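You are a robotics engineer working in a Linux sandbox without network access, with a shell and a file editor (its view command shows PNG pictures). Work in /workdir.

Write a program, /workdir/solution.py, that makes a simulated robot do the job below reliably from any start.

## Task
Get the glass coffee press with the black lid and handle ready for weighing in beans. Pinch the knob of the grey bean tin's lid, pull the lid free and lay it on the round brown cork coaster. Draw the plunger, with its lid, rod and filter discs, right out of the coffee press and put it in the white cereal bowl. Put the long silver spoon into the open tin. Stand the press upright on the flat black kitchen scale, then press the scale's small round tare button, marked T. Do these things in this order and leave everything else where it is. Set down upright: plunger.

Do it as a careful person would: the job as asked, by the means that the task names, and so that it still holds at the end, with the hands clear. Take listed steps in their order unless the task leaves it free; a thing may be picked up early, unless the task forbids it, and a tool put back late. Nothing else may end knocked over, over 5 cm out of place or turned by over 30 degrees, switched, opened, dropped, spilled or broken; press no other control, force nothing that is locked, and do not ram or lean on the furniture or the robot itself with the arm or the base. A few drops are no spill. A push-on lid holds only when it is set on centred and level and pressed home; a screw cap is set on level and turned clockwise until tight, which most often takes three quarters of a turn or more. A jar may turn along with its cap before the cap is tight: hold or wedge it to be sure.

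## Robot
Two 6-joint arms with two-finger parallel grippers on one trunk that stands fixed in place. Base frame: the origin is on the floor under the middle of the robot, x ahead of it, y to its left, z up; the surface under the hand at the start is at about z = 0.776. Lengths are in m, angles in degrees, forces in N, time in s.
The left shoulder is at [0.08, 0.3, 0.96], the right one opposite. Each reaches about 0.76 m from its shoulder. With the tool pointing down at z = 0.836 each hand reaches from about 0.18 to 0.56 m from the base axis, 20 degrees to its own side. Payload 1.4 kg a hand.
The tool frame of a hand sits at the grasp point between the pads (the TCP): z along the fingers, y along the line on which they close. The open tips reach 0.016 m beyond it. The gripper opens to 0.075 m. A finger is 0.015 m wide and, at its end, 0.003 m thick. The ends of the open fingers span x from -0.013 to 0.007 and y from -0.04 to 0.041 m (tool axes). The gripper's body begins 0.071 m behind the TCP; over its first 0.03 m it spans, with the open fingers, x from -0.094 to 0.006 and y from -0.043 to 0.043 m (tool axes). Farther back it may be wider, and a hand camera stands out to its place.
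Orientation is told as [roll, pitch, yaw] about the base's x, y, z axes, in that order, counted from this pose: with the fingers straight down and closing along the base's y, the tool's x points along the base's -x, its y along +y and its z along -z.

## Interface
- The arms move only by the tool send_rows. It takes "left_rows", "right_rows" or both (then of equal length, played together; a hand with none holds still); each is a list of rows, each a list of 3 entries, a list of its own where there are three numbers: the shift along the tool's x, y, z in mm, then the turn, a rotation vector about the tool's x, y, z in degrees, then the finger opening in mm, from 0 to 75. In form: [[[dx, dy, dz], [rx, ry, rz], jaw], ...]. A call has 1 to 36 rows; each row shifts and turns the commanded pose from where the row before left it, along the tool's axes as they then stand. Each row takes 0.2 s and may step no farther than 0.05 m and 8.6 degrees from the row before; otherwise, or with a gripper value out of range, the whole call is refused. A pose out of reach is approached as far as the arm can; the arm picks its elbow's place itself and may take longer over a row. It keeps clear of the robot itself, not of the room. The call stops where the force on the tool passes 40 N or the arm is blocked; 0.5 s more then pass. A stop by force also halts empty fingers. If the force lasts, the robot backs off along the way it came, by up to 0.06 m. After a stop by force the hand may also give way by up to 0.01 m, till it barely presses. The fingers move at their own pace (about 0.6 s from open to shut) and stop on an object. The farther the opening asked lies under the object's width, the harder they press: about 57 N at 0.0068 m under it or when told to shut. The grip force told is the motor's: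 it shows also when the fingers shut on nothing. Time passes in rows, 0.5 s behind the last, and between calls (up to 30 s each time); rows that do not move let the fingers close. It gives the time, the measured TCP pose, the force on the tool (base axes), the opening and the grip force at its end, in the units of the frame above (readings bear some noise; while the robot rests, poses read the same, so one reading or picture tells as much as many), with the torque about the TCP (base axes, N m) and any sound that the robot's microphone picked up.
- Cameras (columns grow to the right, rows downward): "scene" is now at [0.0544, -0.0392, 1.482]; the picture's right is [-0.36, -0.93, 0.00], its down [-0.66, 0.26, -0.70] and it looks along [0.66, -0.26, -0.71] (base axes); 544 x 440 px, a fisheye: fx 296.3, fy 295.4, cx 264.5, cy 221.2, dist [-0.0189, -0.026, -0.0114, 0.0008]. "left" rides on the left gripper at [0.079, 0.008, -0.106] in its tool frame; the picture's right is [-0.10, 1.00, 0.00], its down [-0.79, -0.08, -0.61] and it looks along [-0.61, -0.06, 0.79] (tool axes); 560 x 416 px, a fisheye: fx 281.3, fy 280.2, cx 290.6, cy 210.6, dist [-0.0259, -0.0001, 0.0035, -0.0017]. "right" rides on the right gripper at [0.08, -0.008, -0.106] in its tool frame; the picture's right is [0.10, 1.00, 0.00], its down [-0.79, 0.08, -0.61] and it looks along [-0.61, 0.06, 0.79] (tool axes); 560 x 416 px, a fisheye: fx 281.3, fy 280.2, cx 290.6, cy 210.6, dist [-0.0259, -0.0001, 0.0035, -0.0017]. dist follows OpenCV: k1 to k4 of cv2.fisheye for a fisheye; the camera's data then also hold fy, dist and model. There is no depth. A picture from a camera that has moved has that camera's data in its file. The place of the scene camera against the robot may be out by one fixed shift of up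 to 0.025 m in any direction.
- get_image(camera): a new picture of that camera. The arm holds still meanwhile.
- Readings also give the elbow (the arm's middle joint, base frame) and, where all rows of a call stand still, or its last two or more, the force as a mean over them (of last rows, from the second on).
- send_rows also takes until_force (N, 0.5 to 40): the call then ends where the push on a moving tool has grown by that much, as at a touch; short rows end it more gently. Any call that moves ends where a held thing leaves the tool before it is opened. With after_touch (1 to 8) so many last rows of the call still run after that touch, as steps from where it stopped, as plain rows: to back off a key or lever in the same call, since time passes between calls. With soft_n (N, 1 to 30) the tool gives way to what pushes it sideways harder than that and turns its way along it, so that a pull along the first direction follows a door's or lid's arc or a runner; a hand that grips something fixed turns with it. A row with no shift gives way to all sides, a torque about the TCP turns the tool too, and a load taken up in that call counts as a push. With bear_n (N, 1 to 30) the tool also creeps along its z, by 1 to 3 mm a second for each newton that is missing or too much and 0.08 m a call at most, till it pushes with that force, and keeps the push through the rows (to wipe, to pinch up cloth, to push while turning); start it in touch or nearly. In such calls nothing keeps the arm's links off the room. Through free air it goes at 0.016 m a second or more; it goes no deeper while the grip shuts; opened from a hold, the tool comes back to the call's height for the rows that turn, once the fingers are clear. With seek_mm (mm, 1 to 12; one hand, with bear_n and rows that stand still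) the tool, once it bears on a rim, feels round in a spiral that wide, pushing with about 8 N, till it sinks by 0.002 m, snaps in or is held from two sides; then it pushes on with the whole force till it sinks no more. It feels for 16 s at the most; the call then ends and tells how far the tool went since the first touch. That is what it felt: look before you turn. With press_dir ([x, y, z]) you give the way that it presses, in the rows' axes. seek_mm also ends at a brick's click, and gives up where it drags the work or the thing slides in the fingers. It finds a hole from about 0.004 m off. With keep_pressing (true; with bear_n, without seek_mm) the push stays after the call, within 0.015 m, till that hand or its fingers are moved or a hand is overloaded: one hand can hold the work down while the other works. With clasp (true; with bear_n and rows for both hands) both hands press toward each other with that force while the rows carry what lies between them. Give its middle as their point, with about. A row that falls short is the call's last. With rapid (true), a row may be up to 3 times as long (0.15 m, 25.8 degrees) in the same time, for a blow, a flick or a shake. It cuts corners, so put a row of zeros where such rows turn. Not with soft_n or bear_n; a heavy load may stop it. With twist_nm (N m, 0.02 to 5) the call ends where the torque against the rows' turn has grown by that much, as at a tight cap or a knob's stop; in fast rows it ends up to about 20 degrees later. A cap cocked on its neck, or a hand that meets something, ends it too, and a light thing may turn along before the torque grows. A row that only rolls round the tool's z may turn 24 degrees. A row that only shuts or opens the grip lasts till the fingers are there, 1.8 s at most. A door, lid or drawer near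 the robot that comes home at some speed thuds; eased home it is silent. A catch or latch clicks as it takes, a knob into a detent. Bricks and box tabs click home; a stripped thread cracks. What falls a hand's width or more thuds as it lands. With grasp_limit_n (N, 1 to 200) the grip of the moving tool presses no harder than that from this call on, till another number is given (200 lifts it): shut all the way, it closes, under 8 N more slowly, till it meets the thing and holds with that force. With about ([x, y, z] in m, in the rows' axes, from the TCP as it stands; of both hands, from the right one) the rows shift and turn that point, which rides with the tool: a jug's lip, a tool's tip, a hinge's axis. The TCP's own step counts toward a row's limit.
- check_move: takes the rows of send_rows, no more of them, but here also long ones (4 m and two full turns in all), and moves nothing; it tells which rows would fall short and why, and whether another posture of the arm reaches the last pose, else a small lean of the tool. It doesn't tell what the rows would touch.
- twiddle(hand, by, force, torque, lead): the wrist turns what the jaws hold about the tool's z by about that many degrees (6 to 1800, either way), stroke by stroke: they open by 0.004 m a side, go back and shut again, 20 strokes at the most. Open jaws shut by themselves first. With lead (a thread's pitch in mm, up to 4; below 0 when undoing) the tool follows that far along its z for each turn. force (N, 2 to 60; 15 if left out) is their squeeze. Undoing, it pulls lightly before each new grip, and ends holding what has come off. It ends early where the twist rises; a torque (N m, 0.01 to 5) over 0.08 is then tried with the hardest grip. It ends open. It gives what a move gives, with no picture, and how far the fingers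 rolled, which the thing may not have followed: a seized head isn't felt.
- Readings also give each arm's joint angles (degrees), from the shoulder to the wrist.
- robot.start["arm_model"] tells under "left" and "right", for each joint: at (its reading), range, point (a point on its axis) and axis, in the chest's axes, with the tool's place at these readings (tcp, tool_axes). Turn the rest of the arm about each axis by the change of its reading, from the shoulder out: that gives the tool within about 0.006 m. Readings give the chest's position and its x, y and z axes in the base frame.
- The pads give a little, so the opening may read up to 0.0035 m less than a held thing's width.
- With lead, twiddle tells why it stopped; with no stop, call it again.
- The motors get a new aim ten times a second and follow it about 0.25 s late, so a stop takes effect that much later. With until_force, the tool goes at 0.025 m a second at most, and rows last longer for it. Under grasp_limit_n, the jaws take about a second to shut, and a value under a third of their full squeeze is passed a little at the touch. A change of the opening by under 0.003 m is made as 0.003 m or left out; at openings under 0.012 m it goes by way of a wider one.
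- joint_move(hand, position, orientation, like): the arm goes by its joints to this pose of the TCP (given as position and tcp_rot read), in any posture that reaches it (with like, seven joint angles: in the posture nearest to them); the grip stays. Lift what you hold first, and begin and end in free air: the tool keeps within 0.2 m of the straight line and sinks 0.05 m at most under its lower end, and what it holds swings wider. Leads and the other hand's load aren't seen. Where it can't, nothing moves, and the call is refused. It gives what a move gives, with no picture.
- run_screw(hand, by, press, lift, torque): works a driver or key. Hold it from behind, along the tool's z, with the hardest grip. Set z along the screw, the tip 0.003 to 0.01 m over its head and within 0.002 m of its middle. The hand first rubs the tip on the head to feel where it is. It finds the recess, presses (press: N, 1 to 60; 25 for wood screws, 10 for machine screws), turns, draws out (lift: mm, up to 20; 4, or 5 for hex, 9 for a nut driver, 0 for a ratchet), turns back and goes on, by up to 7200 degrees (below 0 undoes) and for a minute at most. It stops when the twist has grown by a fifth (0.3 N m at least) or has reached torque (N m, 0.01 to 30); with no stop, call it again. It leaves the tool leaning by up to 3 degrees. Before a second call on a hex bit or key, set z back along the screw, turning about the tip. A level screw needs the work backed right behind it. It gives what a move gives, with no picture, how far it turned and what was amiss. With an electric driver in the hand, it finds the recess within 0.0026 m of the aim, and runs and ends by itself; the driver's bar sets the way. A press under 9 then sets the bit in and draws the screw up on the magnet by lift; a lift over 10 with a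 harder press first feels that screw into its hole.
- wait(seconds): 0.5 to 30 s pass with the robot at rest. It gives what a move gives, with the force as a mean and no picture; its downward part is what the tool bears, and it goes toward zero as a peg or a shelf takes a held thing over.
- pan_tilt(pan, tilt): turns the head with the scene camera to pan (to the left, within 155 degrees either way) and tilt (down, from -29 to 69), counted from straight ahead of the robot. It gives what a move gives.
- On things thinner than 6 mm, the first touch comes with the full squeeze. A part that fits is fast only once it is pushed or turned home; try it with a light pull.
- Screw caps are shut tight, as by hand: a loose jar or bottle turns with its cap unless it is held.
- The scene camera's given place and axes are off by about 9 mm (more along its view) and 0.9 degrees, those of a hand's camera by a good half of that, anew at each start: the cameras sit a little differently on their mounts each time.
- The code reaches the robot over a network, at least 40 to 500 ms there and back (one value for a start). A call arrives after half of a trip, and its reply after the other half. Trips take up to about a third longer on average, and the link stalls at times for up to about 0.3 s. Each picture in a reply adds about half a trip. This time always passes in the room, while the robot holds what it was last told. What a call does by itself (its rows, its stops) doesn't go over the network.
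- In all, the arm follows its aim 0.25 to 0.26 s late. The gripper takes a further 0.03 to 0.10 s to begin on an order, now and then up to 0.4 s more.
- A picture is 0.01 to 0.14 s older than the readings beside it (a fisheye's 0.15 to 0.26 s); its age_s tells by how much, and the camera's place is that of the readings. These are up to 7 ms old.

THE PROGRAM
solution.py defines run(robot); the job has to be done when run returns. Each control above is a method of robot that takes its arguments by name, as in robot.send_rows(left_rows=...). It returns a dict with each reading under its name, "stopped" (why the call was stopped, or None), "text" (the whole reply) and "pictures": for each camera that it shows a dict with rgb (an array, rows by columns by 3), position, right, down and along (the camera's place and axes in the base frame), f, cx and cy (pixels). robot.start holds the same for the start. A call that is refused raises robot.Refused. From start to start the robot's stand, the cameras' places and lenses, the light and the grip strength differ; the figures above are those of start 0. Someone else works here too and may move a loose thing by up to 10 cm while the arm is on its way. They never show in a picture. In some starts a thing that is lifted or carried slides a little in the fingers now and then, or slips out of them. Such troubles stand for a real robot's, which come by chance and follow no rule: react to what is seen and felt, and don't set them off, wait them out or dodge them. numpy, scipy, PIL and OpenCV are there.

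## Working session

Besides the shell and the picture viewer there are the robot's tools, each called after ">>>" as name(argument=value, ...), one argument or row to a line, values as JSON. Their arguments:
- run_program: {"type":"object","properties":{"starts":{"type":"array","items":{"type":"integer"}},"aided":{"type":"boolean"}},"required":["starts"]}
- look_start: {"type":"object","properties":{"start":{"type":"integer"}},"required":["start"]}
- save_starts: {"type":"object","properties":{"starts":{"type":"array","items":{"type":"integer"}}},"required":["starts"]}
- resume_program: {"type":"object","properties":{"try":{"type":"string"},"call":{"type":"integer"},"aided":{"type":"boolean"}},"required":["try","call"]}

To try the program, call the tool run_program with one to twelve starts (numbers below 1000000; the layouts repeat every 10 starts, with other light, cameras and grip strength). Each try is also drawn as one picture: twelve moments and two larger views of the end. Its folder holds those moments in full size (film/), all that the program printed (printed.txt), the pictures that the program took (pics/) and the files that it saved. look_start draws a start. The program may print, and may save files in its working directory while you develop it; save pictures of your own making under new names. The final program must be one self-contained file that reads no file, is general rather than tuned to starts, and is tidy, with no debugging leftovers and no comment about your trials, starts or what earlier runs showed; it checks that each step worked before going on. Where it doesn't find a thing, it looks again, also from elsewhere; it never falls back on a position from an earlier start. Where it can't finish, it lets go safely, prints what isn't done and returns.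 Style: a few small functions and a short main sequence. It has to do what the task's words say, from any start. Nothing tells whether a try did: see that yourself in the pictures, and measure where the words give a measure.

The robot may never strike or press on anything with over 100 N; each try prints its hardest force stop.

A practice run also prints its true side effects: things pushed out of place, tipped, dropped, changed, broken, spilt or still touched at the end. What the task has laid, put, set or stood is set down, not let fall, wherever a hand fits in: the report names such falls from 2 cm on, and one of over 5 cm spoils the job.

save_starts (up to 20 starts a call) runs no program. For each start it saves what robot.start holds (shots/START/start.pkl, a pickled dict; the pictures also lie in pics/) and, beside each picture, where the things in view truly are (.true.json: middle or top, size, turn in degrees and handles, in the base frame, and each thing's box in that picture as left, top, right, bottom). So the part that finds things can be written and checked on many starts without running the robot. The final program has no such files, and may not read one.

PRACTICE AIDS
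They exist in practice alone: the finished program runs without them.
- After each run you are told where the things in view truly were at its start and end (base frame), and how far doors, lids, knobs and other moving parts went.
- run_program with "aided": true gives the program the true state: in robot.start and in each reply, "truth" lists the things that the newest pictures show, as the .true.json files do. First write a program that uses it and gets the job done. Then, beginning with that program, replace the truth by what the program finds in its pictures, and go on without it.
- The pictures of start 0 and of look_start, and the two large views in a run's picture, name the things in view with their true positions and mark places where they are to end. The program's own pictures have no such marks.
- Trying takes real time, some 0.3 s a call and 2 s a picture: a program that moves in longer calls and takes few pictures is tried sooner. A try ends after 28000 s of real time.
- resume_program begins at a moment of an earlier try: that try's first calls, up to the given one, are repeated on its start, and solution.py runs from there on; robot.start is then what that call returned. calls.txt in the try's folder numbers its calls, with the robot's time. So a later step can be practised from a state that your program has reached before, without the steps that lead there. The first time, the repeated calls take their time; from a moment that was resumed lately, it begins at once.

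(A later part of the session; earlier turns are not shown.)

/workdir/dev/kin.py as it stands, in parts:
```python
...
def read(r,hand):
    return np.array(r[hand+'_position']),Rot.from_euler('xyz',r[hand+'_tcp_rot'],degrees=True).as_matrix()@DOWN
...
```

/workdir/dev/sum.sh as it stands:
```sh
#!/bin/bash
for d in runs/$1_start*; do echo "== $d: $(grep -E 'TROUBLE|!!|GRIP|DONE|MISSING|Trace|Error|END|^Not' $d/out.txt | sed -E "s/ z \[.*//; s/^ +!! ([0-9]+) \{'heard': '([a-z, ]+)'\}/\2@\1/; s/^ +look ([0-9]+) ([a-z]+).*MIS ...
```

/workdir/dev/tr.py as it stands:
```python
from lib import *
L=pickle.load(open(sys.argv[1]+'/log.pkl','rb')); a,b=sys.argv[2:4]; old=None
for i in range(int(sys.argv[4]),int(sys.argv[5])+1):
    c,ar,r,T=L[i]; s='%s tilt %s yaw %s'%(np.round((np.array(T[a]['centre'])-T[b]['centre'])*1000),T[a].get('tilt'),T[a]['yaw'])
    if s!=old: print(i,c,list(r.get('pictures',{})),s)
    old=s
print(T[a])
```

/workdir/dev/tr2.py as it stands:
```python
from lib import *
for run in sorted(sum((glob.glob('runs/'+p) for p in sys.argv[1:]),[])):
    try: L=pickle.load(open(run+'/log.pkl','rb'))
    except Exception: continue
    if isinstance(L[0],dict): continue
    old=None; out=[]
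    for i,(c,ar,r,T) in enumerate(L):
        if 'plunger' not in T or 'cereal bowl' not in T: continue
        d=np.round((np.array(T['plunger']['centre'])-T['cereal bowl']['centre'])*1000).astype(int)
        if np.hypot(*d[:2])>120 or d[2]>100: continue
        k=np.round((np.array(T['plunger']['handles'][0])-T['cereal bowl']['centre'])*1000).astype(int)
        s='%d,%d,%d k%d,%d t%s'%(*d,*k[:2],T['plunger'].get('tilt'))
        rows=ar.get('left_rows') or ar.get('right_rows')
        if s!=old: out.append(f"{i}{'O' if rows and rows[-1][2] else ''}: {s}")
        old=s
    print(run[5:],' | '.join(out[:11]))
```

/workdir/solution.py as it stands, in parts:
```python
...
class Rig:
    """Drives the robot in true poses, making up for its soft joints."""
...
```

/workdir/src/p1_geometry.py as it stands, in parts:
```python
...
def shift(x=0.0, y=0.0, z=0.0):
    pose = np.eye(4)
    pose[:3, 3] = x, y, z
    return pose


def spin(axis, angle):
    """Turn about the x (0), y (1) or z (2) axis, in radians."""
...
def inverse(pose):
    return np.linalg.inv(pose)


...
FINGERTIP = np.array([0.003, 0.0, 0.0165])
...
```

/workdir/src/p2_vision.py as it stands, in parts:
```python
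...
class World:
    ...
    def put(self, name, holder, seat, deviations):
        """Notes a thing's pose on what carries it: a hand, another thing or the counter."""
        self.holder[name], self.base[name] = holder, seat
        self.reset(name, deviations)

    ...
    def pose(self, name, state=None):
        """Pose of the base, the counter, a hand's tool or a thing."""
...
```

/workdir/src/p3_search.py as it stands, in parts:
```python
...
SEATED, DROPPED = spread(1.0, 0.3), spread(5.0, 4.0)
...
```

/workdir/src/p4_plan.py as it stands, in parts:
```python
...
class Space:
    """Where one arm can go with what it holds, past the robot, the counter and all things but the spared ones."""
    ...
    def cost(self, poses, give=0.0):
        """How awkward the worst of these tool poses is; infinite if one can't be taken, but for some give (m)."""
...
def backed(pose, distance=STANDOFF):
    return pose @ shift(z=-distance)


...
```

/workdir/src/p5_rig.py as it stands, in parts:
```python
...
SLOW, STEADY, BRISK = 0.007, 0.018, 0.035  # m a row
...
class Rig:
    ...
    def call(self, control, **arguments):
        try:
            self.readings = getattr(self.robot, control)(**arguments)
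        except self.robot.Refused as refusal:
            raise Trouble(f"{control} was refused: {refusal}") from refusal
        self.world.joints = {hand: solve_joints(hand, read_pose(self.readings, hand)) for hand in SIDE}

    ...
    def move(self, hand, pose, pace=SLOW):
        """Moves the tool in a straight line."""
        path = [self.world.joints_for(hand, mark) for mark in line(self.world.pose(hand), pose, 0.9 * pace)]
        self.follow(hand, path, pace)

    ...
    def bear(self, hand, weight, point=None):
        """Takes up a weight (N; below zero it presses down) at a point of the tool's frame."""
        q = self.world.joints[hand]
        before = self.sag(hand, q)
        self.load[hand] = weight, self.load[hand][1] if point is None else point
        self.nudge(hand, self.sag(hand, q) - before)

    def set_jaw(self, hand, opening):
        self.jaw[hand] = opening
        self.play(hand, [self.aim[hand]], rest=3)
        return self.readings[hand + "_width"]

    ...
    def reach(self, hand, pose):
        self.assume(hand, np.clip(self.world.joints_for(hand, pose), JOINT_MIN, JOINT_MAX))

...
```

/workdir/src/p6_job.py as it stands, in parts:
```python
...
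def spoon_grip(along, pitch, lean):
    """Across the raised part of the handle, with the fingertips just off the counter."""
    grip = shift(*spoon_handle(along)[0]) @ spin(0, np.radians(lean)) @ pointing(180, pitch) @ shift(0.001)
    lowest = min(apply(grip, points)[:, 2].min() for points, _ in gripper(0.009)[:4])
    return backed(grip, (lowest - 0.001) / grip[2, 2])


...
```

>>> run_program(
  starts=[11,12,7,34,15],
  aided=true,
)

```text
start 11: the program ran to its end; ended at 545 s after 277 calls; force stops 0; side effects: none; picture: runs/020_start11/film.png
truly, at the start (base frame, m): bean tin middle [0.584, -0.191, 0.826], turned -95.0 degrees; plunger middle [0.565, -0.41, 0.905], turned -95.0 degrees; cereal bowl middle [0.58, -0.592, 0.815], turned -95.0 degrees; spoon middle [0.675, -0.068, 0.79], turned -95.0 degrees; coffee press middle [0.563, -0.437, 0.868], turned -95.0 degrees; kitchen scale pan top [0.808, -0.361, 0.799], turned -95.0 degrees; lid middle [0.584, -0.191, 0.879], turned -95.0 degrees; coaster middle [0.509, -0.064, 0.784], turned -95.0 degrees; clear plastic bag middle [0.728, 0.328, 0.782], its own corners [[0.593, 0.483, 0.784], [0.605, 0.159, 0.783], [0.863, 0.168, 0.784], [0.851, 0.493, 0.783]], 100% lying open; kitchen scale middle [0.79, -0.359, 0.79], turned -95.0 degrees; saucer middle [0.682, 0.599, 0.792], turned -15.0 degrees
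truly, at the end (base frame, m): bean tin middle [0.57, -0.186, 0.826], turned -99.0 degrees; plunger middle [0.58, -0.592, 0.898], turned -119.0 degrees; cereal bowl middle [0.581, -0.592, 0.815], turned -95.0 degrees; spoon middle [0.598, -0.186, 0.857], turned 177.0 degrees; coffee press middle [0.81, -0.387, 0.886], turned -106.0 degrees; kitchen scale pan top [0.808, -0.361, 0.799], turned -95.0 degrees; kitchen scale tare button middle [0.7, -0.407, 0.801], slid to -0.0 (shut 0.0, open 0.002)
truly, parts that move: kitchen scale tare button slides from 0 (shut) to 2 (open) mm: -0 at the start, -0 to 1.4 on the way, -0 at the end; kettle switch turns from 0 (shut) to 14 (open) degrees: 0 at the start, 0 to 0 on the way, 0 at the end; kettle lid turns from 0 (shut) to 82 (open) degrees: -0 at the start, -0 to -0 on the way, -0 at the end; top cutlery unit drawer slides from 0 (shut) to 437 (open) mm: 0 at the start, 0 to 0 on the way, 0 at the end; dry goods cupboard door turns from 0 (shut) to 90 (open) degrees: 0 at the start, 0 to 0 on the way, 0 at the end; second cutlery unit drawer slides from 0 (shut) to 437 (open) mm: 0 at the start, 0 to 0 on the way, 0 at the end

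start 12: the program ran to its end; ended at 413 s after 201 calls; force stops 0; side effects: none; picture: runs/020_start12/film.png
truly, at the start (base frame, m): bean tin middle [0.252, 0.597, 0.828], turned -4.0 degrees; plunger middle [0.471, 0.58, 0.906], turned -4.0 degrees; cereal bowl middle [0.653, 0.597, 0.817], turned -4.0 degrees; spoon middle [0.129, 0.687, 0.792], turned -4.0 degrees; coffee press middle [0.498, 0.578, 0.869], turned -4.0 degrees; kitchen scale pan top [0.42, 0.823, 0.801], turned -4.0 degrees; kitchen scale tare button middle [0.467, 0.715, 0.802], slid to -0.0 (shut 0.0, open 0.002); lid middle [0.252, 0.597, 0.881], turned -4.0 degrees; coaster middle [0.126, 0.522, 0.786], turned -4.0 degrees; kitchen scale middle [0.418, 0.805, 0.792], turned -4.0 degrees
truly, at the end (base frame, m): bean tin middle [0.253, 0.596, 0.828], turned -4.0 degrees; plunger middle [0.654, 0.598, 0.899], turned -8.0 degrees; cereal bowl middle [0.653, 0.597, 0.817], turned -4.0 degrees; spoon middle [0.266, 0.627, 0.867], turned -99.0 degrees; coffee press middle [0.446, 0.819, 0.887], turned -10.0 degrees; kitchen scale pan top [0.42, 0.823, 0.801], turned -4.0 degrees; kitchen scale tare button middle [0.467, 0.715, 0.802], slid to -0.0 (shut 0.0, open 0.002); kitchen scale middle [0.418, 0.805, 0.792], turned -4.0 degrees
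truly, parts that move: kitchen scale tare button slides from 0 (shut) to 2 (open) mm: -0 at the start, -0 to 2 on the way, -0 at the end; kettle switch turns from 0 (shut) to 14 (open) degrees: 0 at the start, 0 to 0 on the way, 0 at the end; kettle lid turns from 0 (shut) to 82 (open) degrees: -0 at the start, -0 to -0 on the way, -0 at the end; top cutlery unit drawer slides from 0 (shut) to 437 (open) mm: 0 at the start, 0 to 0 on the way, 0 at the end; second cutlery unit drawer slides from 0 (shut) to 437 (open) mm: 0 at the start, 0 to 0 on the way, 0 at the end

start 7: the program ran to its end; ended at 283 s after 171 calls; force stops 0; side effects: none; picture: runs/020_start7/film.png
truly, at the start (base frame, m): bean tin middle [0.494, 0.117, 0.816], turned -88.0 degrees; plunger middle [0.502, -0.103, 0.894], turned -88.0 degrees; cereal bowl middle [0.538, -0.282, 0.805], turned -88.0 degrees; spoon middle [0.57, 0.25, 0.78], turned -88.0 degrees; coffee press middle [0.503, -0.13, 0.858], turned -88.0 degrees; kitchen scale pan top [0.737, -0.025, 0.789], turned -88.0 degrees; kitchen scale tare button middle [0.635, -0.083, 0.79], slid to -0.0 (shut 0.0, open 0.002); coaster middle [0.405, 0.234, 0.774], turned -88.0 degrees; lid middle [0.494, 0.117, 0.869], turned -88.0 degrees; mug middle [0.546, -0.532, 0.819], turned -148.0 degrees; top cutlery unit drawer middle [0.612, -0.423, 0.652], slid to 0.0 (shut 0.0, open 0.437); kettle middle [0.749, -0.437, 0.885], turned -108.0 degrees; kettle lid middle [0.758, -0.411, 0.986], turned to -0.0 degrees (shut 0.0, open 82.0); kettle base middle [0.759, -0.407, 0.783], turned -108.0 degrees; clear plastic bag middle [0.576, 0.649, 0.772], its own corners [[0.423, 0.787, 0.773], [0.474, 0.466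, 0.772], [0.729, 0.507, 0.774], [0.678, 0.828, 0.773]], 100% lying open; mug middle [0.493, -0.722, 0.819], turned -88.0 degrees
truly, at the end (base frame, m): bean tin middle [0.494, 0.117, 0.816], turned -88.0 degrees; plunger middle [0.54, -0.279, 0.888], turned -99.0 degrees; cereal bowl middle [0.538, -0.281, 0.805], turned -88.0 degrees; spoon middle [0.523, 0.11, 0.848], turned 165.0 degrees; coffee press middle [0.744, -0.05, 0.876], turned -88.0 degrees; kitchen scale tare button middle [0.635, -0.083, 0.79], slid to -0.0 (shut 0.0, open 0.002); mug middle [0.493, -0.722, 0.819], turned -88.0 degrees; lid middle [0.408, 0.234, 0.799], turned -88.0 degrees; mug middle [0.546, -0.532, 0.819], turned -148.0 degrees; coaster middle [0.405, 0.233, 0.774], turned -88.0 degrees
truly, parts that move: kitchen scale tare button slides from 0 (shut) to 2 (open) mm: -0 at the start, -0 to 1.5 on the way, -0 at the end; top cutlery unit drawer slides from 0 (shut) to 437 (open) mm: 0 at the start, 0 to 0 on the way, 0 at the end; kettle lid turns from 0 (shut) to 82 (open) degrees: -0 at the start, -0 to -0 on the way, -0 at the end; second cutlery unit drawer slides from 0 (shut) to 437 (open) mm: 0 at the start, 0 to 0 on the way, 0 at the end; kettle switch turns from 0 (shut) to 14 (open) degrees: 0 at the start, 0 to 0 on the way, 0 at the end

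start 34: the program ran to its end; ended at 517 s after 238 calls; force stops 0; side effects: none; picture: runs/020_start34/film.png
truly, at the start (base frame, m): bean tin middle [0.594, -0.144, 0.827], turned -90.0 degrees; plunger middle [0.595, -0.364, 0.905], turned -90.0 degrees; cereal bowl middle [0.626, -0.544, 0.816], turned -90.0 degrees; spoon middle [0.674, -0.014, 0.79], turned -90.0 degrees; coffee press middle [0.595, -0.391, 0.868], turned -90.0 degrees; kitchen scale pan top [0.833, -0.294, 0.8], turned -90.0 degrees; lid middle [0.594, -0.144, 0.88], turned -90.0 degrees; coaster middle [0.509, -0.025, 0.785], turned -90.0 degrees; clear plastic bag middle [0.692, 0.385, 0.782], its own corners [[0.544, 0.528, 0.784], [0.585, 0.206, 0.783], [0.841, 0.238, 0.784], [0.8, 0.56, 0.784]], 100% lying open; kitchen scale middle [0.815, -0.294, 0.791], turned -90.0 degrees; saucer middle [0.623, 0.651, 0.792], turned -10.0 degrees
truly, at the end (base frame, m): bean tin middle [0.593, -0.145, 0.827], turned -89.0 degrees; plunger middle [0.626, -0.545, 0.898], turned -101.0 degrees; cereal bowl middle [0.626, -0.545, 0.816], turned -90.0 degrees; spoon middle [0.659, -0.098, 0.791], turned 104.0 degrees; coffee press middle [0.595, -0.391, 0.868], turned -90.0 degrees; kitchen scale pan top [0.833, -0.294, 0.8], turned -90.0 degrees; kitchen scale tare button middle [0.729, -0.349, 0.801], slid to -0.0 (shut 0.0, open 0.002)
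truly, parts that move: kitchen scale tare button slides from 0 (shut) to 2 (open) mm: -0 at the start, -0 to -0 on the way, -0 at the end; kettle switch turns from 0 (shut) to 14 (open) degrees: 0 at the start, 0 to 0 on the way, 0 at the end; kettle lid turns from 0 (shut) to 82 (open) degrees: -0 at the start, -0 to -0 on the way, -0 at the end; top cutlery unit drawer slides from 0 (shut) to 437 (open) mm: 0 at the start, 0 to 0 on the way, 0 at the end

start 15: the program ran to its end; ended at 321 s after 188 calls; force stops 0; side effects: none; picture: runs/020_start15/film.png
truly, at the start (base frame, m): bean tin middle [0.446, 0.091, 0.812], turned -91.0 degrees; plunger middle [0.441, -0.129, 0.89], turned -91.0 degrees; cereal bowl middle [0.467, -0.309, 0.801], turned -91.0 degrees; spoon middle [0.529, 0.219, 0.776], turned -91.0 degrees; coffee press middle [0.441, -0.155, 0.854], turned -91.0 degrees; kitchen scale pan top [0.681, -0.064, 0.785], turned -91.0 degrees; kitchen scale tare button middle [0.576, -0.117, 0.786], slid to -0.0 (shut 0.0, open 0.002); coaster middle [0.364, 0.213, 0.77], turned -91.0 degrees; lid middle [0.446, 0.091, 0.865], turned -91.0 degrees; mug middle [0.462, -0.559, 0.815], turned -151.0 degrees; top cutlery unit drawer middle [0.533, -0.454, 0.648], slid to 0.0 (shut 0.0, open 0.437); kettle middle [0.669, -0.477, 0.881], turned -111.0 degrees; kettle lid middle [0.68, -0.451, 0.982], turned to -0.0 degrees (shut 0.0, open 82.0); kettle base middle [0.68, -0.447, 0.779], turned -111.0 degrees; clear plastic bag middle [0.558, 0.618, 0.768], its own corners [[0.414, 0.765, 0.769], [0.446, 0.442, 0.768], [0.703, 0.467, 0.77], [0.671, 0.79, 0.769]], 100% lying open; kitchen scale middle [0.663, -0.064, 0.776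], turned -91.0 degrees
truly, at the end (base frame, m): bean tin middle [0.447, 0.088, 0.812], turned -91.0 degrees; plunger middle [0.471, -0.309, 0.884], turned -120.0 degrees; cereal bowl middle [0.467, -0.309, 0.801], turned -91.0 degrees; spoon middle [0.478, 0.085, 0.845], turned 157.0 degrees; coffee press middle [0.691, -0.092, 0.872], turned -82.0 degrees; mug middle [0.462, -0.559, 0.815], turned -151.0 degrees; mug middle [0.397, -0.746, 0.815], turned -91.0 degrees; lid middle [0.367, 0.215, 0.795], turned -80.0 degrees; coaster middle [0.365, 0.213, 0.77], turned -91.0 degrees; kettle switch middle [0.57, -0.464, 0.805], turned to 0.0 degrees (shut 0.0, open 14.0); clear plastic bag middle [0.558, 0.618, 0.768], its own corners [[0.414, 0.765, 0.769], [0.446, 0.442, 0.768], [0.703, 0.467, 0.77], [0.671, 0.79, 0.769]], 100% lying open; microwave door middle [0.488, -0.839, 0.908], turned to 0.0 degrees (shut 0.0, open 100.0)
truly, parts that move: kitchen scale tare button slides from 0 (shut) to 2 (open) mm: -0 at the start, -0 to 2 on the way, -0 at the end; top cutlery unit drawer slides from 0 (shut) to 437 (open) mm: 0 at the start, 0 to 0 on the way, 0 at the end; kettle lid turns from 0 (shut) to 82 (open) degrees: -0 at the start, -0 to -0 on the way, -0 at the end; second cutlery unit drawer slides from 0 (shut) to 437 (open) mm: 0 at the start, 0 to 0 on the way, 0 at the end; microwave door turns from 0 (shut) to 100 (open) degrees: 0 at the start, 0 to 0 on the way, 0 at the end; kettle switch turns from 0 (shut) to 14 (open) degrees: 0 at the start, 0 to 0 on the way, 0 at the end
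```

```bash
cd /workdir && dev/sum.sh 020; grep -E '^  spoon' runs/020*/out.txt | cut -c14-120 | sed 's/.out.txt: *spoon//' | tr '\n' '|'; echo; python dev/tr2.py '020*' | sed -E 's/: [-0-9,]+ k/ k/g'
```

```text
== runs/020_start11: r pop@18 [lid] r [plunger] l TROUBLE the fingers missed the spoon TROUBLE can't find the spoon l TROUBLE the spoon isn't where it was l [spoon] r [press] click@272 [tare] END cpu 115 
== runs/020_start12: l pop@52 [lid] l [plunger] l [spoon] l [press] click@195 click@196 [tare] END cpu 37 
== runs/020_start15: l pop@17 [lid] r [plunger] l TROUBLE the spoon isn't where it was l [spoon] r [press] click@182 [tare] END cpu 49 
== runs/020_start34: r pop@19 [lid] r [plunger] l TROUBLE the spoon isn't where it was l TROUBLE the fingers missed the spoon TROUBLE no arm reaches both the spoon and the tin TROUBLE no arm reaches both the spoon and the tin TROUBLE can't find the spoon TROUBLE no arm reaches both the spoon and the tin TROUBLE no arm reaches both the spoon and the tin TROUBLE no arm reaches both the spoon and the tin Not done (no arm reaches both the spoon and the tin): putting the spoon in the tin; standing the press on the scale; taring the scale END cpu 147 
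== runs/020_start7: l pop@18 [lid] r [plunger] l [spoon] r [press] click@166 [tare] END cpu 36 
t11 True 0.74 (11,1,-2 y1)|t11 True 0.81 (7,1,-2 y0)|t11 True 0.79 (5,1,-2 y0)|t11 False 0.55 (-19,12,-2 y32)|t11 False 0.60 (-19,12,-2 y32)|t11 False 0.47 (-19,12,-2 y32)|t11 False 0.46 (-19,12,-2 y32)|t11 False 0.46 (-19,12,-2 y32)|t11 True 0.61 (15,4,-2 y4)|t11 True 0.75 (7,9,-2 y-1)|t11 False 0.35 (53,-27,-3 y-1 t0/17)|t11 True 0.61 (14,2,-3 y-2 t0/17)|t11 True 0.73 (8,6,-3 y-6 t0/17)|t11 True 0.75 (8,6,-3 y-5 t0/17)|t12 True 0.66 (3,-5,-2 y0)|t12 True 0.83 (3,-8,-2 y-2)|t12 True 0.81 (3,-8,-2 y-3)|t15 True 0.67 (1,2,-1 y1)|t15 True 0.81 (-2,2,-1 y0)|t15 False 0.30 (-83,52,-2 y2 t0/19)|t15 True 0.64 (3,5,-1 y1 t0/14)|t15 True 0.84 (-1,5,-1 y1 t0/14)|t15 True 0.80 (0,5,-1 y1 t0/14)|t34 True 0.65 (2,10,-4 y5)|t34 True 0.82 (5,10,-2 y2)|t34 False 0.32 (-59,25,-2 y4 t0/6)|t34 True 0.79 (7,2,-2 y-1)|t34 True 0.76 (12,2,-2 y0)|t34 True 0.78 (6,2,-2 y-1)|t34 True 0.62 (9,4,-4 y-5 t0/17)|t34 True 0.61 (6,4,-4 y-5 t0/17)|t34 False 0.60 (6,4,-4 y-5 t0/17)|t34 False 0.55 (6,4,-5 y-5 t0/17)|t34 False 0.44 (6,4,-5 y-5 t0/17)|t34 False 0.49 (6,4,-5 y-5 t0/17)|t34 True 0.65 (6,7,-5 y-5 t0/17)|t34 True 0.67 (6,8,-5 y-2 t0/17)|t34 True 0.61 (7,8,-5 y-5 t0/17)|t7 True 0.73 (6,-7,-1 y1)|t7 True 0.83 (4,-7,-1 y1)|t7 True 0.82 (3,-7,-1 y-1)|
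020_start11 56 k3,-4 t1 | 57 k2,-3 t2 | 58 k-1,-2 t2 | 59 k4,-3 t2 | 61 k3,-2 t1 | 63 k1,-1 t1 | 65 k0,-1 t0 | 67 k-1,0 t0 | 69 k-2,0 t1 | 71 k-3,0 t1 | 72 k-3,0 t1
020_start12 90 k8,0 t0 | 91 k8,0 t0 | 92 k9,1 t0 | 93 k5,3 t2 | 94 k8,4 t4 | 96 k6,3 t3 | 98 k2,1 t1 | 100 k0,1 t1 | 102 k-1,0 t1 | 104O k2,2 t1 | 105O k2,3 t1
020_start15 57 k0,-2 t1 | 58 k2,-1 t1 | 59 k2,0 t1 | 60 k6,0 t3 | 62 k6,0 t2 | 64 k5,0 t2 | 66 k4,0 t2 | 68 k4,1 t2 | 70O k8,1 t3 | 71O k9,1 t3
020_start34 59 k2,-5 t1 | 60 k1,-2 t1 | 62 k3,-1 t1 | 66 k1,0 t0 | 68 k0,0 t0 | 70 k-1,0 t0 | 72 k-1,1 t0 | 73 k-1,0 t0 | 74O k-1,1 t1 | 75O k-1,1 t0
020_start7 56 k3,-5 t2 | 57 k5,-3 t1 | 58 k3,-1 t1 | 59 k7,0 t3 | 63 k5,0 t2 | 65 k4,1 t2 | 67 k3,2 t1 | 69 k1,2 t1 | 71O k2,2 t1 | 72O k5,2 t2 | 131 k5,5 t3
```

```bash
cd /workdir && for s in 11 34; do sed -n '/GRIP spoon/,/DONE spoon/p' runs/020_start$s/out.txt | grep -E -B2 'set_jaw [0-9]+ . [0-9.]+ 0 |GRIP' | grep -E 'GRIP|move|bear|set_jaw' | cut -c1-150 | head -10; python dev/tr.py runs/020_start$s spoon 'bean tin' 80 236 | head -8 | cut -c1-100; done
```

```text
GRIP spoon left z [ 0.17  0.7  -0.7 ] cpu 29
    . move 100 l 170.1 err [1 0 8] 0.7 lag [ 0.1 -1.5  0.8 -0.6  0.1  0.3] Fz 2.8 w 0.0324 q [ 28  73  47  14  96 103]
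    . bear 101 l 171.3 -2.5 lag [ 0.1 -2.6 -0.2 -3.1 -0.3  0.5] Fz 4.8 w 0.0324 q [ 28  73  46  14  95 103]
    . set_jaw 102 l 172.9 0 lag [ 0.1 -2.  -0.2 -1.6 -0.3  0.8] Fz 3.5 w 0.0 q [ 28  74  46  16  95 103]
GRIP spoon left z [-0.34  0.77 -0.54] cpu 98
GRIP spoon left z [-0.17  0.7  -0.7 ] cpu 111
    . move 208 l 436.6 err [ 2  0 10] 0.8 lag [-0.4 -1.5  0.4 -0.4 -0.7 -0.3] Fz 2.8 w 0.0316 q [23 71 48 14 85 74]
    . bear 209 l 437.8 -2.5 lag [-0.3 -2.5 -0.8 -2.1 -1.   0. ] Fz 6.1 w 0.0316 q [23 72 47 15 85 74]
    . set_jaw 210 l 439.3 0 lag [-0.2 -1.9 -1.  -2.4 -0.6  0.6] Fz 4.0 w 0.0016 q [23 72 47 15 85 75]
    . bear 211 l 440.5 0.3 lag [-0.2 -0.5  0.1 -0.8 -0.  -0.2] Fz 1.2 w 0.0016 q [23 72 47 14 85 74]
80 pan_tilt [] [ 91. 123. -36.] tilt 0 yaw -95.0
102 send_rows [] [115. 112. -36.] tilt 0 yaw -127.0
186 send_rows [] [ 69. 148. -35.] tilt 17 yaw -127.0
210 send_rows [] [ 61. 155. -31.] tilt 41 yaw -148.0
211 send_rows [] [ 62. 155. -32.] tilt 41 yaw -148.0
212 send_rows [] [ 59. 156.  -7.] tilt 42 yaw -148.0
215 send_rows [] [  9.   8. 156.] tilt 75 yaw 168.0
218 send_rows [] [  9.   8. 155.] tilt 75 yaw 168.0
GRIP spoon left z [ 0.17  0.49 -0.85] cpu 29
GRIP spoon left z [ 0.17  0.81 -0.56] cpu 42
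    . move 121 l 217.6 err [ 4 -1 13] 1.2 lag [ 0.2 -0.8 -1.2  0.1  0.5  0.6] Fz 2.0 w 0.0323 q [21 86 27 12 93 99]
    . bear 122 l 219.0 -2.5 lag [ 0.  -2.1 -1.6 -3.2 -0.4  0.8] Fz 4.6 w 0.0319 q [20 86 28 11 93 98]
    . set_jaw 123 l 220.7 0 lag [-0.  -2.4  0.3 -2.8 -0.5  0.8] Fz 3.8 w 0.0 q [20 86 29 12 93 98]
80 joint_move [] [ 81. 131. -37.] tilt 0 yaw -90.0
99 send_rows [] [146. 116. -37.] tilt 0 yaw -92.0
100 get_image ['left'] [145. 116. -37.] tilt 6 yaw -92.0
101 send_rows [] [146. 116. -37.] tilt 0 yaw -92.0
123 send_rows [] [ 66.  47. -36.] tilt 17 yaw 104.0
{'name': 'spoon', 'centre': [0.659, -0.098, 0.791], 'size': [0.189, 0.039, 0.018], 'yaw': 104.0, 'ti
```

```bash
cd /workdir && for d in runs/01[468]* runs/020*; do sed -n '/GRIP spoon/,/DONE spoon/p' $d/out.txt | grep -E 'GRIP|set_jaw [0-9]+ . [0-9.]+ 0 ' | sed -E 's/GRIP spoon (.)[a-z]+ z (\[.*\]).*/\1\2/; s/.* w ([0-9.]+) q.*/\1/' | tr '\n' ' '; done; echo; sed -n '/not yet spoon/,/GRIP spoon/p' runs/020_start7/out.txt | tail -3 | cut -c1-100; sed -n '/GRIP spoon/,$p' runs/020_start7/out.txt | head -4 | cut -c1-100
cat > dev/mkx.py <<'EOF'
"""solution.py = src + world of a logged look + experiment"""
import sys,pickle,base64,glob,zlib
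L=pickle.load(open(sys.argv[1]+'/log.pkl','rb')); k=int(sys.argv[2])
w=[a['world'] for c,a,r,t in L[:k+1] if 'world' in a][-1]
s=''.join(open(f).read() for f in sorted(glob.glob('src/p*.py')))
s+='\nimport pickle,base64,zlib\n_W=pickle.loads(zlib.decompress(base64.b64decode(%r)))\n'%base64.b64encode(zlib.compress(pickle.dumps(w)))
s+='def resumed(robot):\n    rig=Rig(robot); j=rig.world.joints; vars(rig.world).update(_W); rig.world.joints=j; return rig\n'
open('solution.py','w').write(s+''.join(open(f).read() for f in sys.argv[3:]))
EOF
grep -n joint_move runs/020_start7/calls.txt | sed -n 6,12p
```

```text
l[-0.    0.17 -0.98] l[-0.    0.42 -0.91] 0.0068 GRIP press right z [ 0.    0.95 -0.31] cpu 19 0.0133 l[-0.    0.09 -1.  ] 0.0 l[-0.17  0.42 -0.89] 0.0013 GRIP press right z [ 0.    0.95 -0.31] cpu 20 GRIP press right z [ 0.    0.95 -0.31] cpu 21 0.0132 r[-0.34  0.6  -0.72] 0.0015 GRIP press right z [ 0.    0.98 -0.17] cpu 16 0.0137 l[-0.    0.09 -1.  ] 0.0077 0.0077 l[-0.    0.17 -0.98] 0.0078 0.0078 l[-0.    0.09 -1.  ] 0.0079 0.0 l[-0.    0.09 -1.  ] 0.0081 0.0081 l[-0.    0.09 -1.  ] 0.0084 0.0081 l[-0.    0.09 -1.  ] 0.0078 0.0078 l[ 0.17  0.7  -0.7 ] 0.0 r[ 0.17 -0.09 -0.98] r[-0.    0.09 -1.  ] r[-0.34  0.16 -0.93] l[-0.    0.09 -1.  ] 0.009 0.009 l[-0.    0.09 -1.  ] 0.0087 0.0087 r[-0.    0.77 -0.64] 0.0 l[ 0.17  0.63 -0.75] 0.0 l[ 0.17  0.63 -0.75] 0.0 l[ 0.17  0.63 -0.75] 0.0 l[ 0.17  0.81 -0.56] 0.0016 0.0016 l[ 0.17  0.7  -0.7 ] 0.0 l[-0.34  0.77 -0.54] l[-0.17  0.7  -0.7 ] 0.0016 0.0016 l[ 0.17  0.09 -0.98] 0.0078 0.0076 l[-0.   -0.09 -1.  ] l[-0.    0.26 -0.97] 0.0017 0.0017 l[ 0.17  0.49 -0.85] l[ 0.17  0.81 -0.56] 0.0 l[-0.    0.09 -1.  ] 0.0072 0.0072 
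    search [(0.37, [0.82, 0.21]), (0.36, [0.4, 0.5]), (0.36, [0.39, 0.47])]
  spoon True 0.73 (6,-7,-1 y1)
GRIP spoon left z [-0.    0.09 -1.  ] cpu 32
GRIP spoon left z [-0.    0.09 -1.  ] cpu 32
    . reach 94 l 167.1 err [-1  0  1] 0.4 lag [ 0.2 -0.6  0.3 -0.   0.2 -0.1] Fz -1.4 w 0.0325 q [-1
  look 26 left left:0.82/115 lid:0.77/134(2,3,0) coaster:0.37/5(4,3,0) 
  spoon True 0.83 (4,-7,-1 y1)
77:77 129.1 s joint_move
91:91 159.7 s joint_move
93:93 162.6 s joint_move
119:119 207.3 s joint_move
125:125 212.9 s joint_move
153:153 257.9 s joint_move
159:159 263.5 s joint_move
```

```bash
cd /workdir && cat > dev/x2.py <<'EOF'

TRIALS=[(-.02,20,'fast')]+[(a,l,m) for l in (45,35,55) for a,m in ((.005,'slow'),(.005,'fast'),(-.02,'slow'),(.005,'soft'),(-.02,'soft'),(.015,'slow'),(-.008,'slow'),(-.02,'fast'))]
def run(robot):
    out=open('out.txt','w',buffering=1); rig=resumed(robot); h='left'; w=rig.world; rig.jaw[h]=32
    def tr(): return {t['name']:t for t in rig.readings['truth']}['spoon']
    def note():
        t=tr(); w.put('spoon','counter',shift(t['centre'][0]+.004,t['centre'][1]+.002)@spin(2,np.radians(t['yaw'])),SEATED); return w.pose('spoon')
    N=shift(.05,.03)@note()
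    for along,lean,mode in TRIALS:
      try:
        P=note(); t0=tr(); sp=Space(w,h,1,['spoon'])
        c,grip=min(((sp.cost([P@g,backed(P@g)],.002)+(p/20)**2,g) for p in (-20,-10,0,10,20) for g in [spoon_grip(along,p,lean)]),key=first)
        if c==np.inf: print(along,lean,mode,'infeasible',t0,file=out); continue
        rig.jaw[h]=32; rig.reach(h,backed(P@grip)); rig.move(h,P@grip); rig.bear(h,-2.5,FINGERTIP)
        if mode=='slow': rig.call('send_rows',left_rows=[[[0,0,0],[0,0,0],j] for j in (26,21,17,14,12,12,9,6,3,0,0)],grasp_limit_n=200)
        if mode=='soft': rig.call('send_rows',left_rows=[[[0,0,0],[0,0,0],0]]*6,grasp_limit_n=5)
        rig.call('send_rows',left_rows=[[[0,0,0],[0,0,0],0]],grasp_limit_n=200)
        w1=rig.set_jaw(h,0); rig.bear(h,.3); rig.move(h,shift(z=.03)@w.pose(h)); w2=rig.set_jaw(h,0); t=tr()
        print(along,lean,mode,'t0',t0['tilt'],'w',w1,w2,'d',np.round((np.array(t['centre'])-t0['centre'])*1000),'yaw',t['yaw']-t0['yaw'],'tilt',t['tilt'],file=out)
        if w2>.0004:
            c=shift(*t['centre'][:2]); dy=(np.degrees(np.arctan2(N[1,0],N[0,0]))-t['yaw']+180)%360-180
            G=shift(*N[:2,3])@spin(2,np.radians(np.clip(dy,-25,25)))@inverse(c)@w.pose(h)
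            rig.move(h,G,STEADY); rig.move(h,shift(z=-.026)@G)
        rig.set_jaw(h,14); rig.set_jaw(h,28); rig.move(h,backed(w.pose(h)))
      except Trouble as e:
        print(along,lean,mode,'T',e,file=out); rig.load[h]=0.,np.zeros(3); rig.set_jaw(h,28); rig.move(h,backed(w.pose(h)))
EOF
python dev/mkx.py runs/020_start7 94 dev/x2.py; python -c "import solution"
```

```text
(no output)
```

>>> resume_program(
  try="020_start7",
  call=94,
  aided=true,
)

```text
start 7: the program ran to its end; ended at 766 s after 335 calls; force stops 1, the hardest at 40 N; side effects: none; picture: runs/021_start7/film.png
truly, at the start (base frame, m): bean tin middle [0.494, 0.117, 0.816], turned -88.0 degrees; plunger middle [0.502, -0.103, 0.894], turned -88.0 degrees; cereal bowl middle [0.538, -0.282, 0.805], turned -88.0 degrees; spoon middle [0.57, 0.25, 0.78], turned -88.0 degrees; coffee press middle [0.503, -0.13, 0.858], turned -88.0 degrees; kitchen scale pan top [0.737, -0.025, 0.789], turned -88.0 degrees; kitchen scale tare button middle [0.635, -0.083, 0.79], slid to -0.0 (shut 0.0, open 0.002); coaster middle [0.405, 0.234, 0.774], turned -88.0 degrees; lid middle [0.494, 0.117, 0.869], turned -88.0 degrees; mug middle [0.546, -0.532, 0.819], turned -148.0 degrees; top cutlery unit drawer middle [0.612, -0.423, 0.652], slid to 0.0 (shut 0.0, open 0.437); kettle middle [0.749, -0.437, 0.885], turned -108.0 degrees; kettle lid middle [0.758, -0.411, 0.986], turned to -0.0 degrees (shut 0.0, open 82.0); kettle base middle [0.759, -0.407, 0.783], turned -108.0 degrees; clear plastic bag middle [0.576, 0.649, 0.772], its own corners [[0.423, 0.787, 0.773], [0.474, 0.466, 0.772], [0.729, 0.507, 0.774], [0.678, 0.828, 0.773]], 100% lying open; mug middle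 [0.493, -0.722, 0.819], turned -88.0 degrees
truly, at the end (base frame, m): bean tin middle [0.49, 0.117, 0.816], turned -85.0 degrees; plunger middle [0.54, -0.281, 0.888], turned -99.0 degrees; cereal bowl middle [0.538, -0.282, 0.805], turned -88.0 degrees; spoon middle [0.641, 0.31, 0.78], turned -81.0 degrees; coffee press middle [0.503, -0.13, 0.858], turned -88.0 degrees; kitchen scale pan top [0.737, -0.025, 0.789], turned -88.0 degrees; kitchen scale tare button middle [0.635, -0.083, 0.79], slid to -0.0 (shut 0.0, open 0.002); lid middle [0.408, 0.234, 0.799], turned -88.0 degrees; coaster middle [0.405, 0.233, 0.774], turned -88.0 degrees; clear plastic bag middle [0.576, 0.649, 0.772], its own corners [[0.423, 0.787, 0.773], [0.474, 0.466, 0.772], [0.729, 0.507, 0.774], [0.678, 0.828, 0.773]], 100% lying open; kitchen scale middle [0.719, -0.026, 0.78], turned -88.0 degrees; mug middle [0.493, -0.722, 0.819], turned -88.0 degrees; mug middle [0.546, -0.532, 0.819], turned -148.0 degrees
truly, parts that move: kitchen scale tare button slides from 0 (shut) to 2 (open) mm: -0 at the start, -0 to -0 on the way, -0 at the end; top cutlery unit drawer slides from 0 (shut) to 437 (open) mm: 0 at the start, 0 to 0 on the way, 0 at the end; kettle lid turns from 0 (shut) to 82 (open) degrees: -0 at the start, -0 to -0 on the way, -0 at the end; second cutlery unit drawer slides from 0 (shut) to 437 (open) mm: 0 at the start, 0 to 0 on the way, 0 at the end
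```

```bash
cd /workdir && cut -c1-150 runs/021*/out.txt
```

```text
-0.02 20 fast t0 0 w 0.0081 0.0081 d [ 0.  0. 22.] yaw -1.0 tilt 6
0.005 45 slow t0 4 w 0.0017 0.0017 d [-7.  1. 22.] yaw -14.0 tilt 44
0.005 45 fast t0 14 w 0.0017 0.0014 d [ 1. -1. 21.] yaw -13.0 tilt 43
-0.02 45 slow t0 14 w 0.0017 0.0017 d [-6.  0. 21.] yaw -15.0 tilt 42
0.005 45 soft t0 0 w 0.0017 0.0017 d [-6.  1. 21.] yaw -15.0 tilt 44
-0.02 45 soft t0 14 w 0.0017 0.0017 d [-6. -1. 22.] yaw -15.0 tilt 43
0.015 45 slow t0 0 w 0.002 0.002 d [-2.  0. 22.] yaw -11.0 tilt 44
-0.008 45 slow t0 14 w 0.0017 0.0017 d [-6. -1. 21.] yaw -14.0 tilt 43
-0.02 45 fast t0 14 w 0.0017 0.0017 d [-5.  0. 24.] yaw -14.0 tilt 43
0.005 35 slow t0 0 w 0.0017 0.0017 d [-4.  0. 25.] yaw -13.0 tilt 54
0.005 35 fast t0 0 w 0.0014 0.0014 d [ 1.  0. 22.] yaw -13.0 tilt 52
-0.02 35 slow t0 0 w 0.0017 0.0017 d [-7.  1. 24.] yaw -12.0 tilt 53
0.005 35 soft t0 0 w 0.0017 0.0017 d [-3. -1. 24.] yaw -14.0 tilt 52
-0.02 35 soft t0 0 w 0.0017 0.0017 d [-4.  0. 25.] yaw -13.0 tilt 52
0.015 35 slow t0 17 w 0.002 0.002 d [-1.  0. 24.] yaw -12.0 tilt 54
-0.008 35 slow t0 14 w 0.0017 0.0017 d [-5. -1. 24.] yaw -14.0 tilt 53
-0.02 35 fast t0 0 w 0.0017 0.0017 d [-1.  0. 23.] yaw -13.0 tilt 52
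0.005 55 slow t0 17 w 0.0017 0.0014 d [ 5.  0. 21.] yaw -19.0 tilt 32
0.005 55 fast t0 0 w 0.0017 0.0017 d [ 1. -1. 20.] yaw -16.0 tilt 33
-0.02 55 slow t0 14 w 0.0023 0.002 d [-4. -2. 20.] yaw -14.0 tilt 33
0.005 55 soft t0 14 w 0.0014 0.0014 d [21.  0. 75.] yaw -9.0 tilt 25
-0.02 55 soft t0 0 w 0.0 0.0 d [0. 0. 0.] yaw 0.0 tilt 4
0.015 55 slow t0 4 w 0.0 0.0 d [0. 0. 0.] yaw 0.0 tilt 2
-0.008 55 slow t0 2 w 0.0 0.0 d [0. 0. 0.] yaw 0.0 tilt 0
-0.02 55 fast t0 0 w 0.0 0.0 d [0. 0. 0.] yaw 0.0 tilt 4
```

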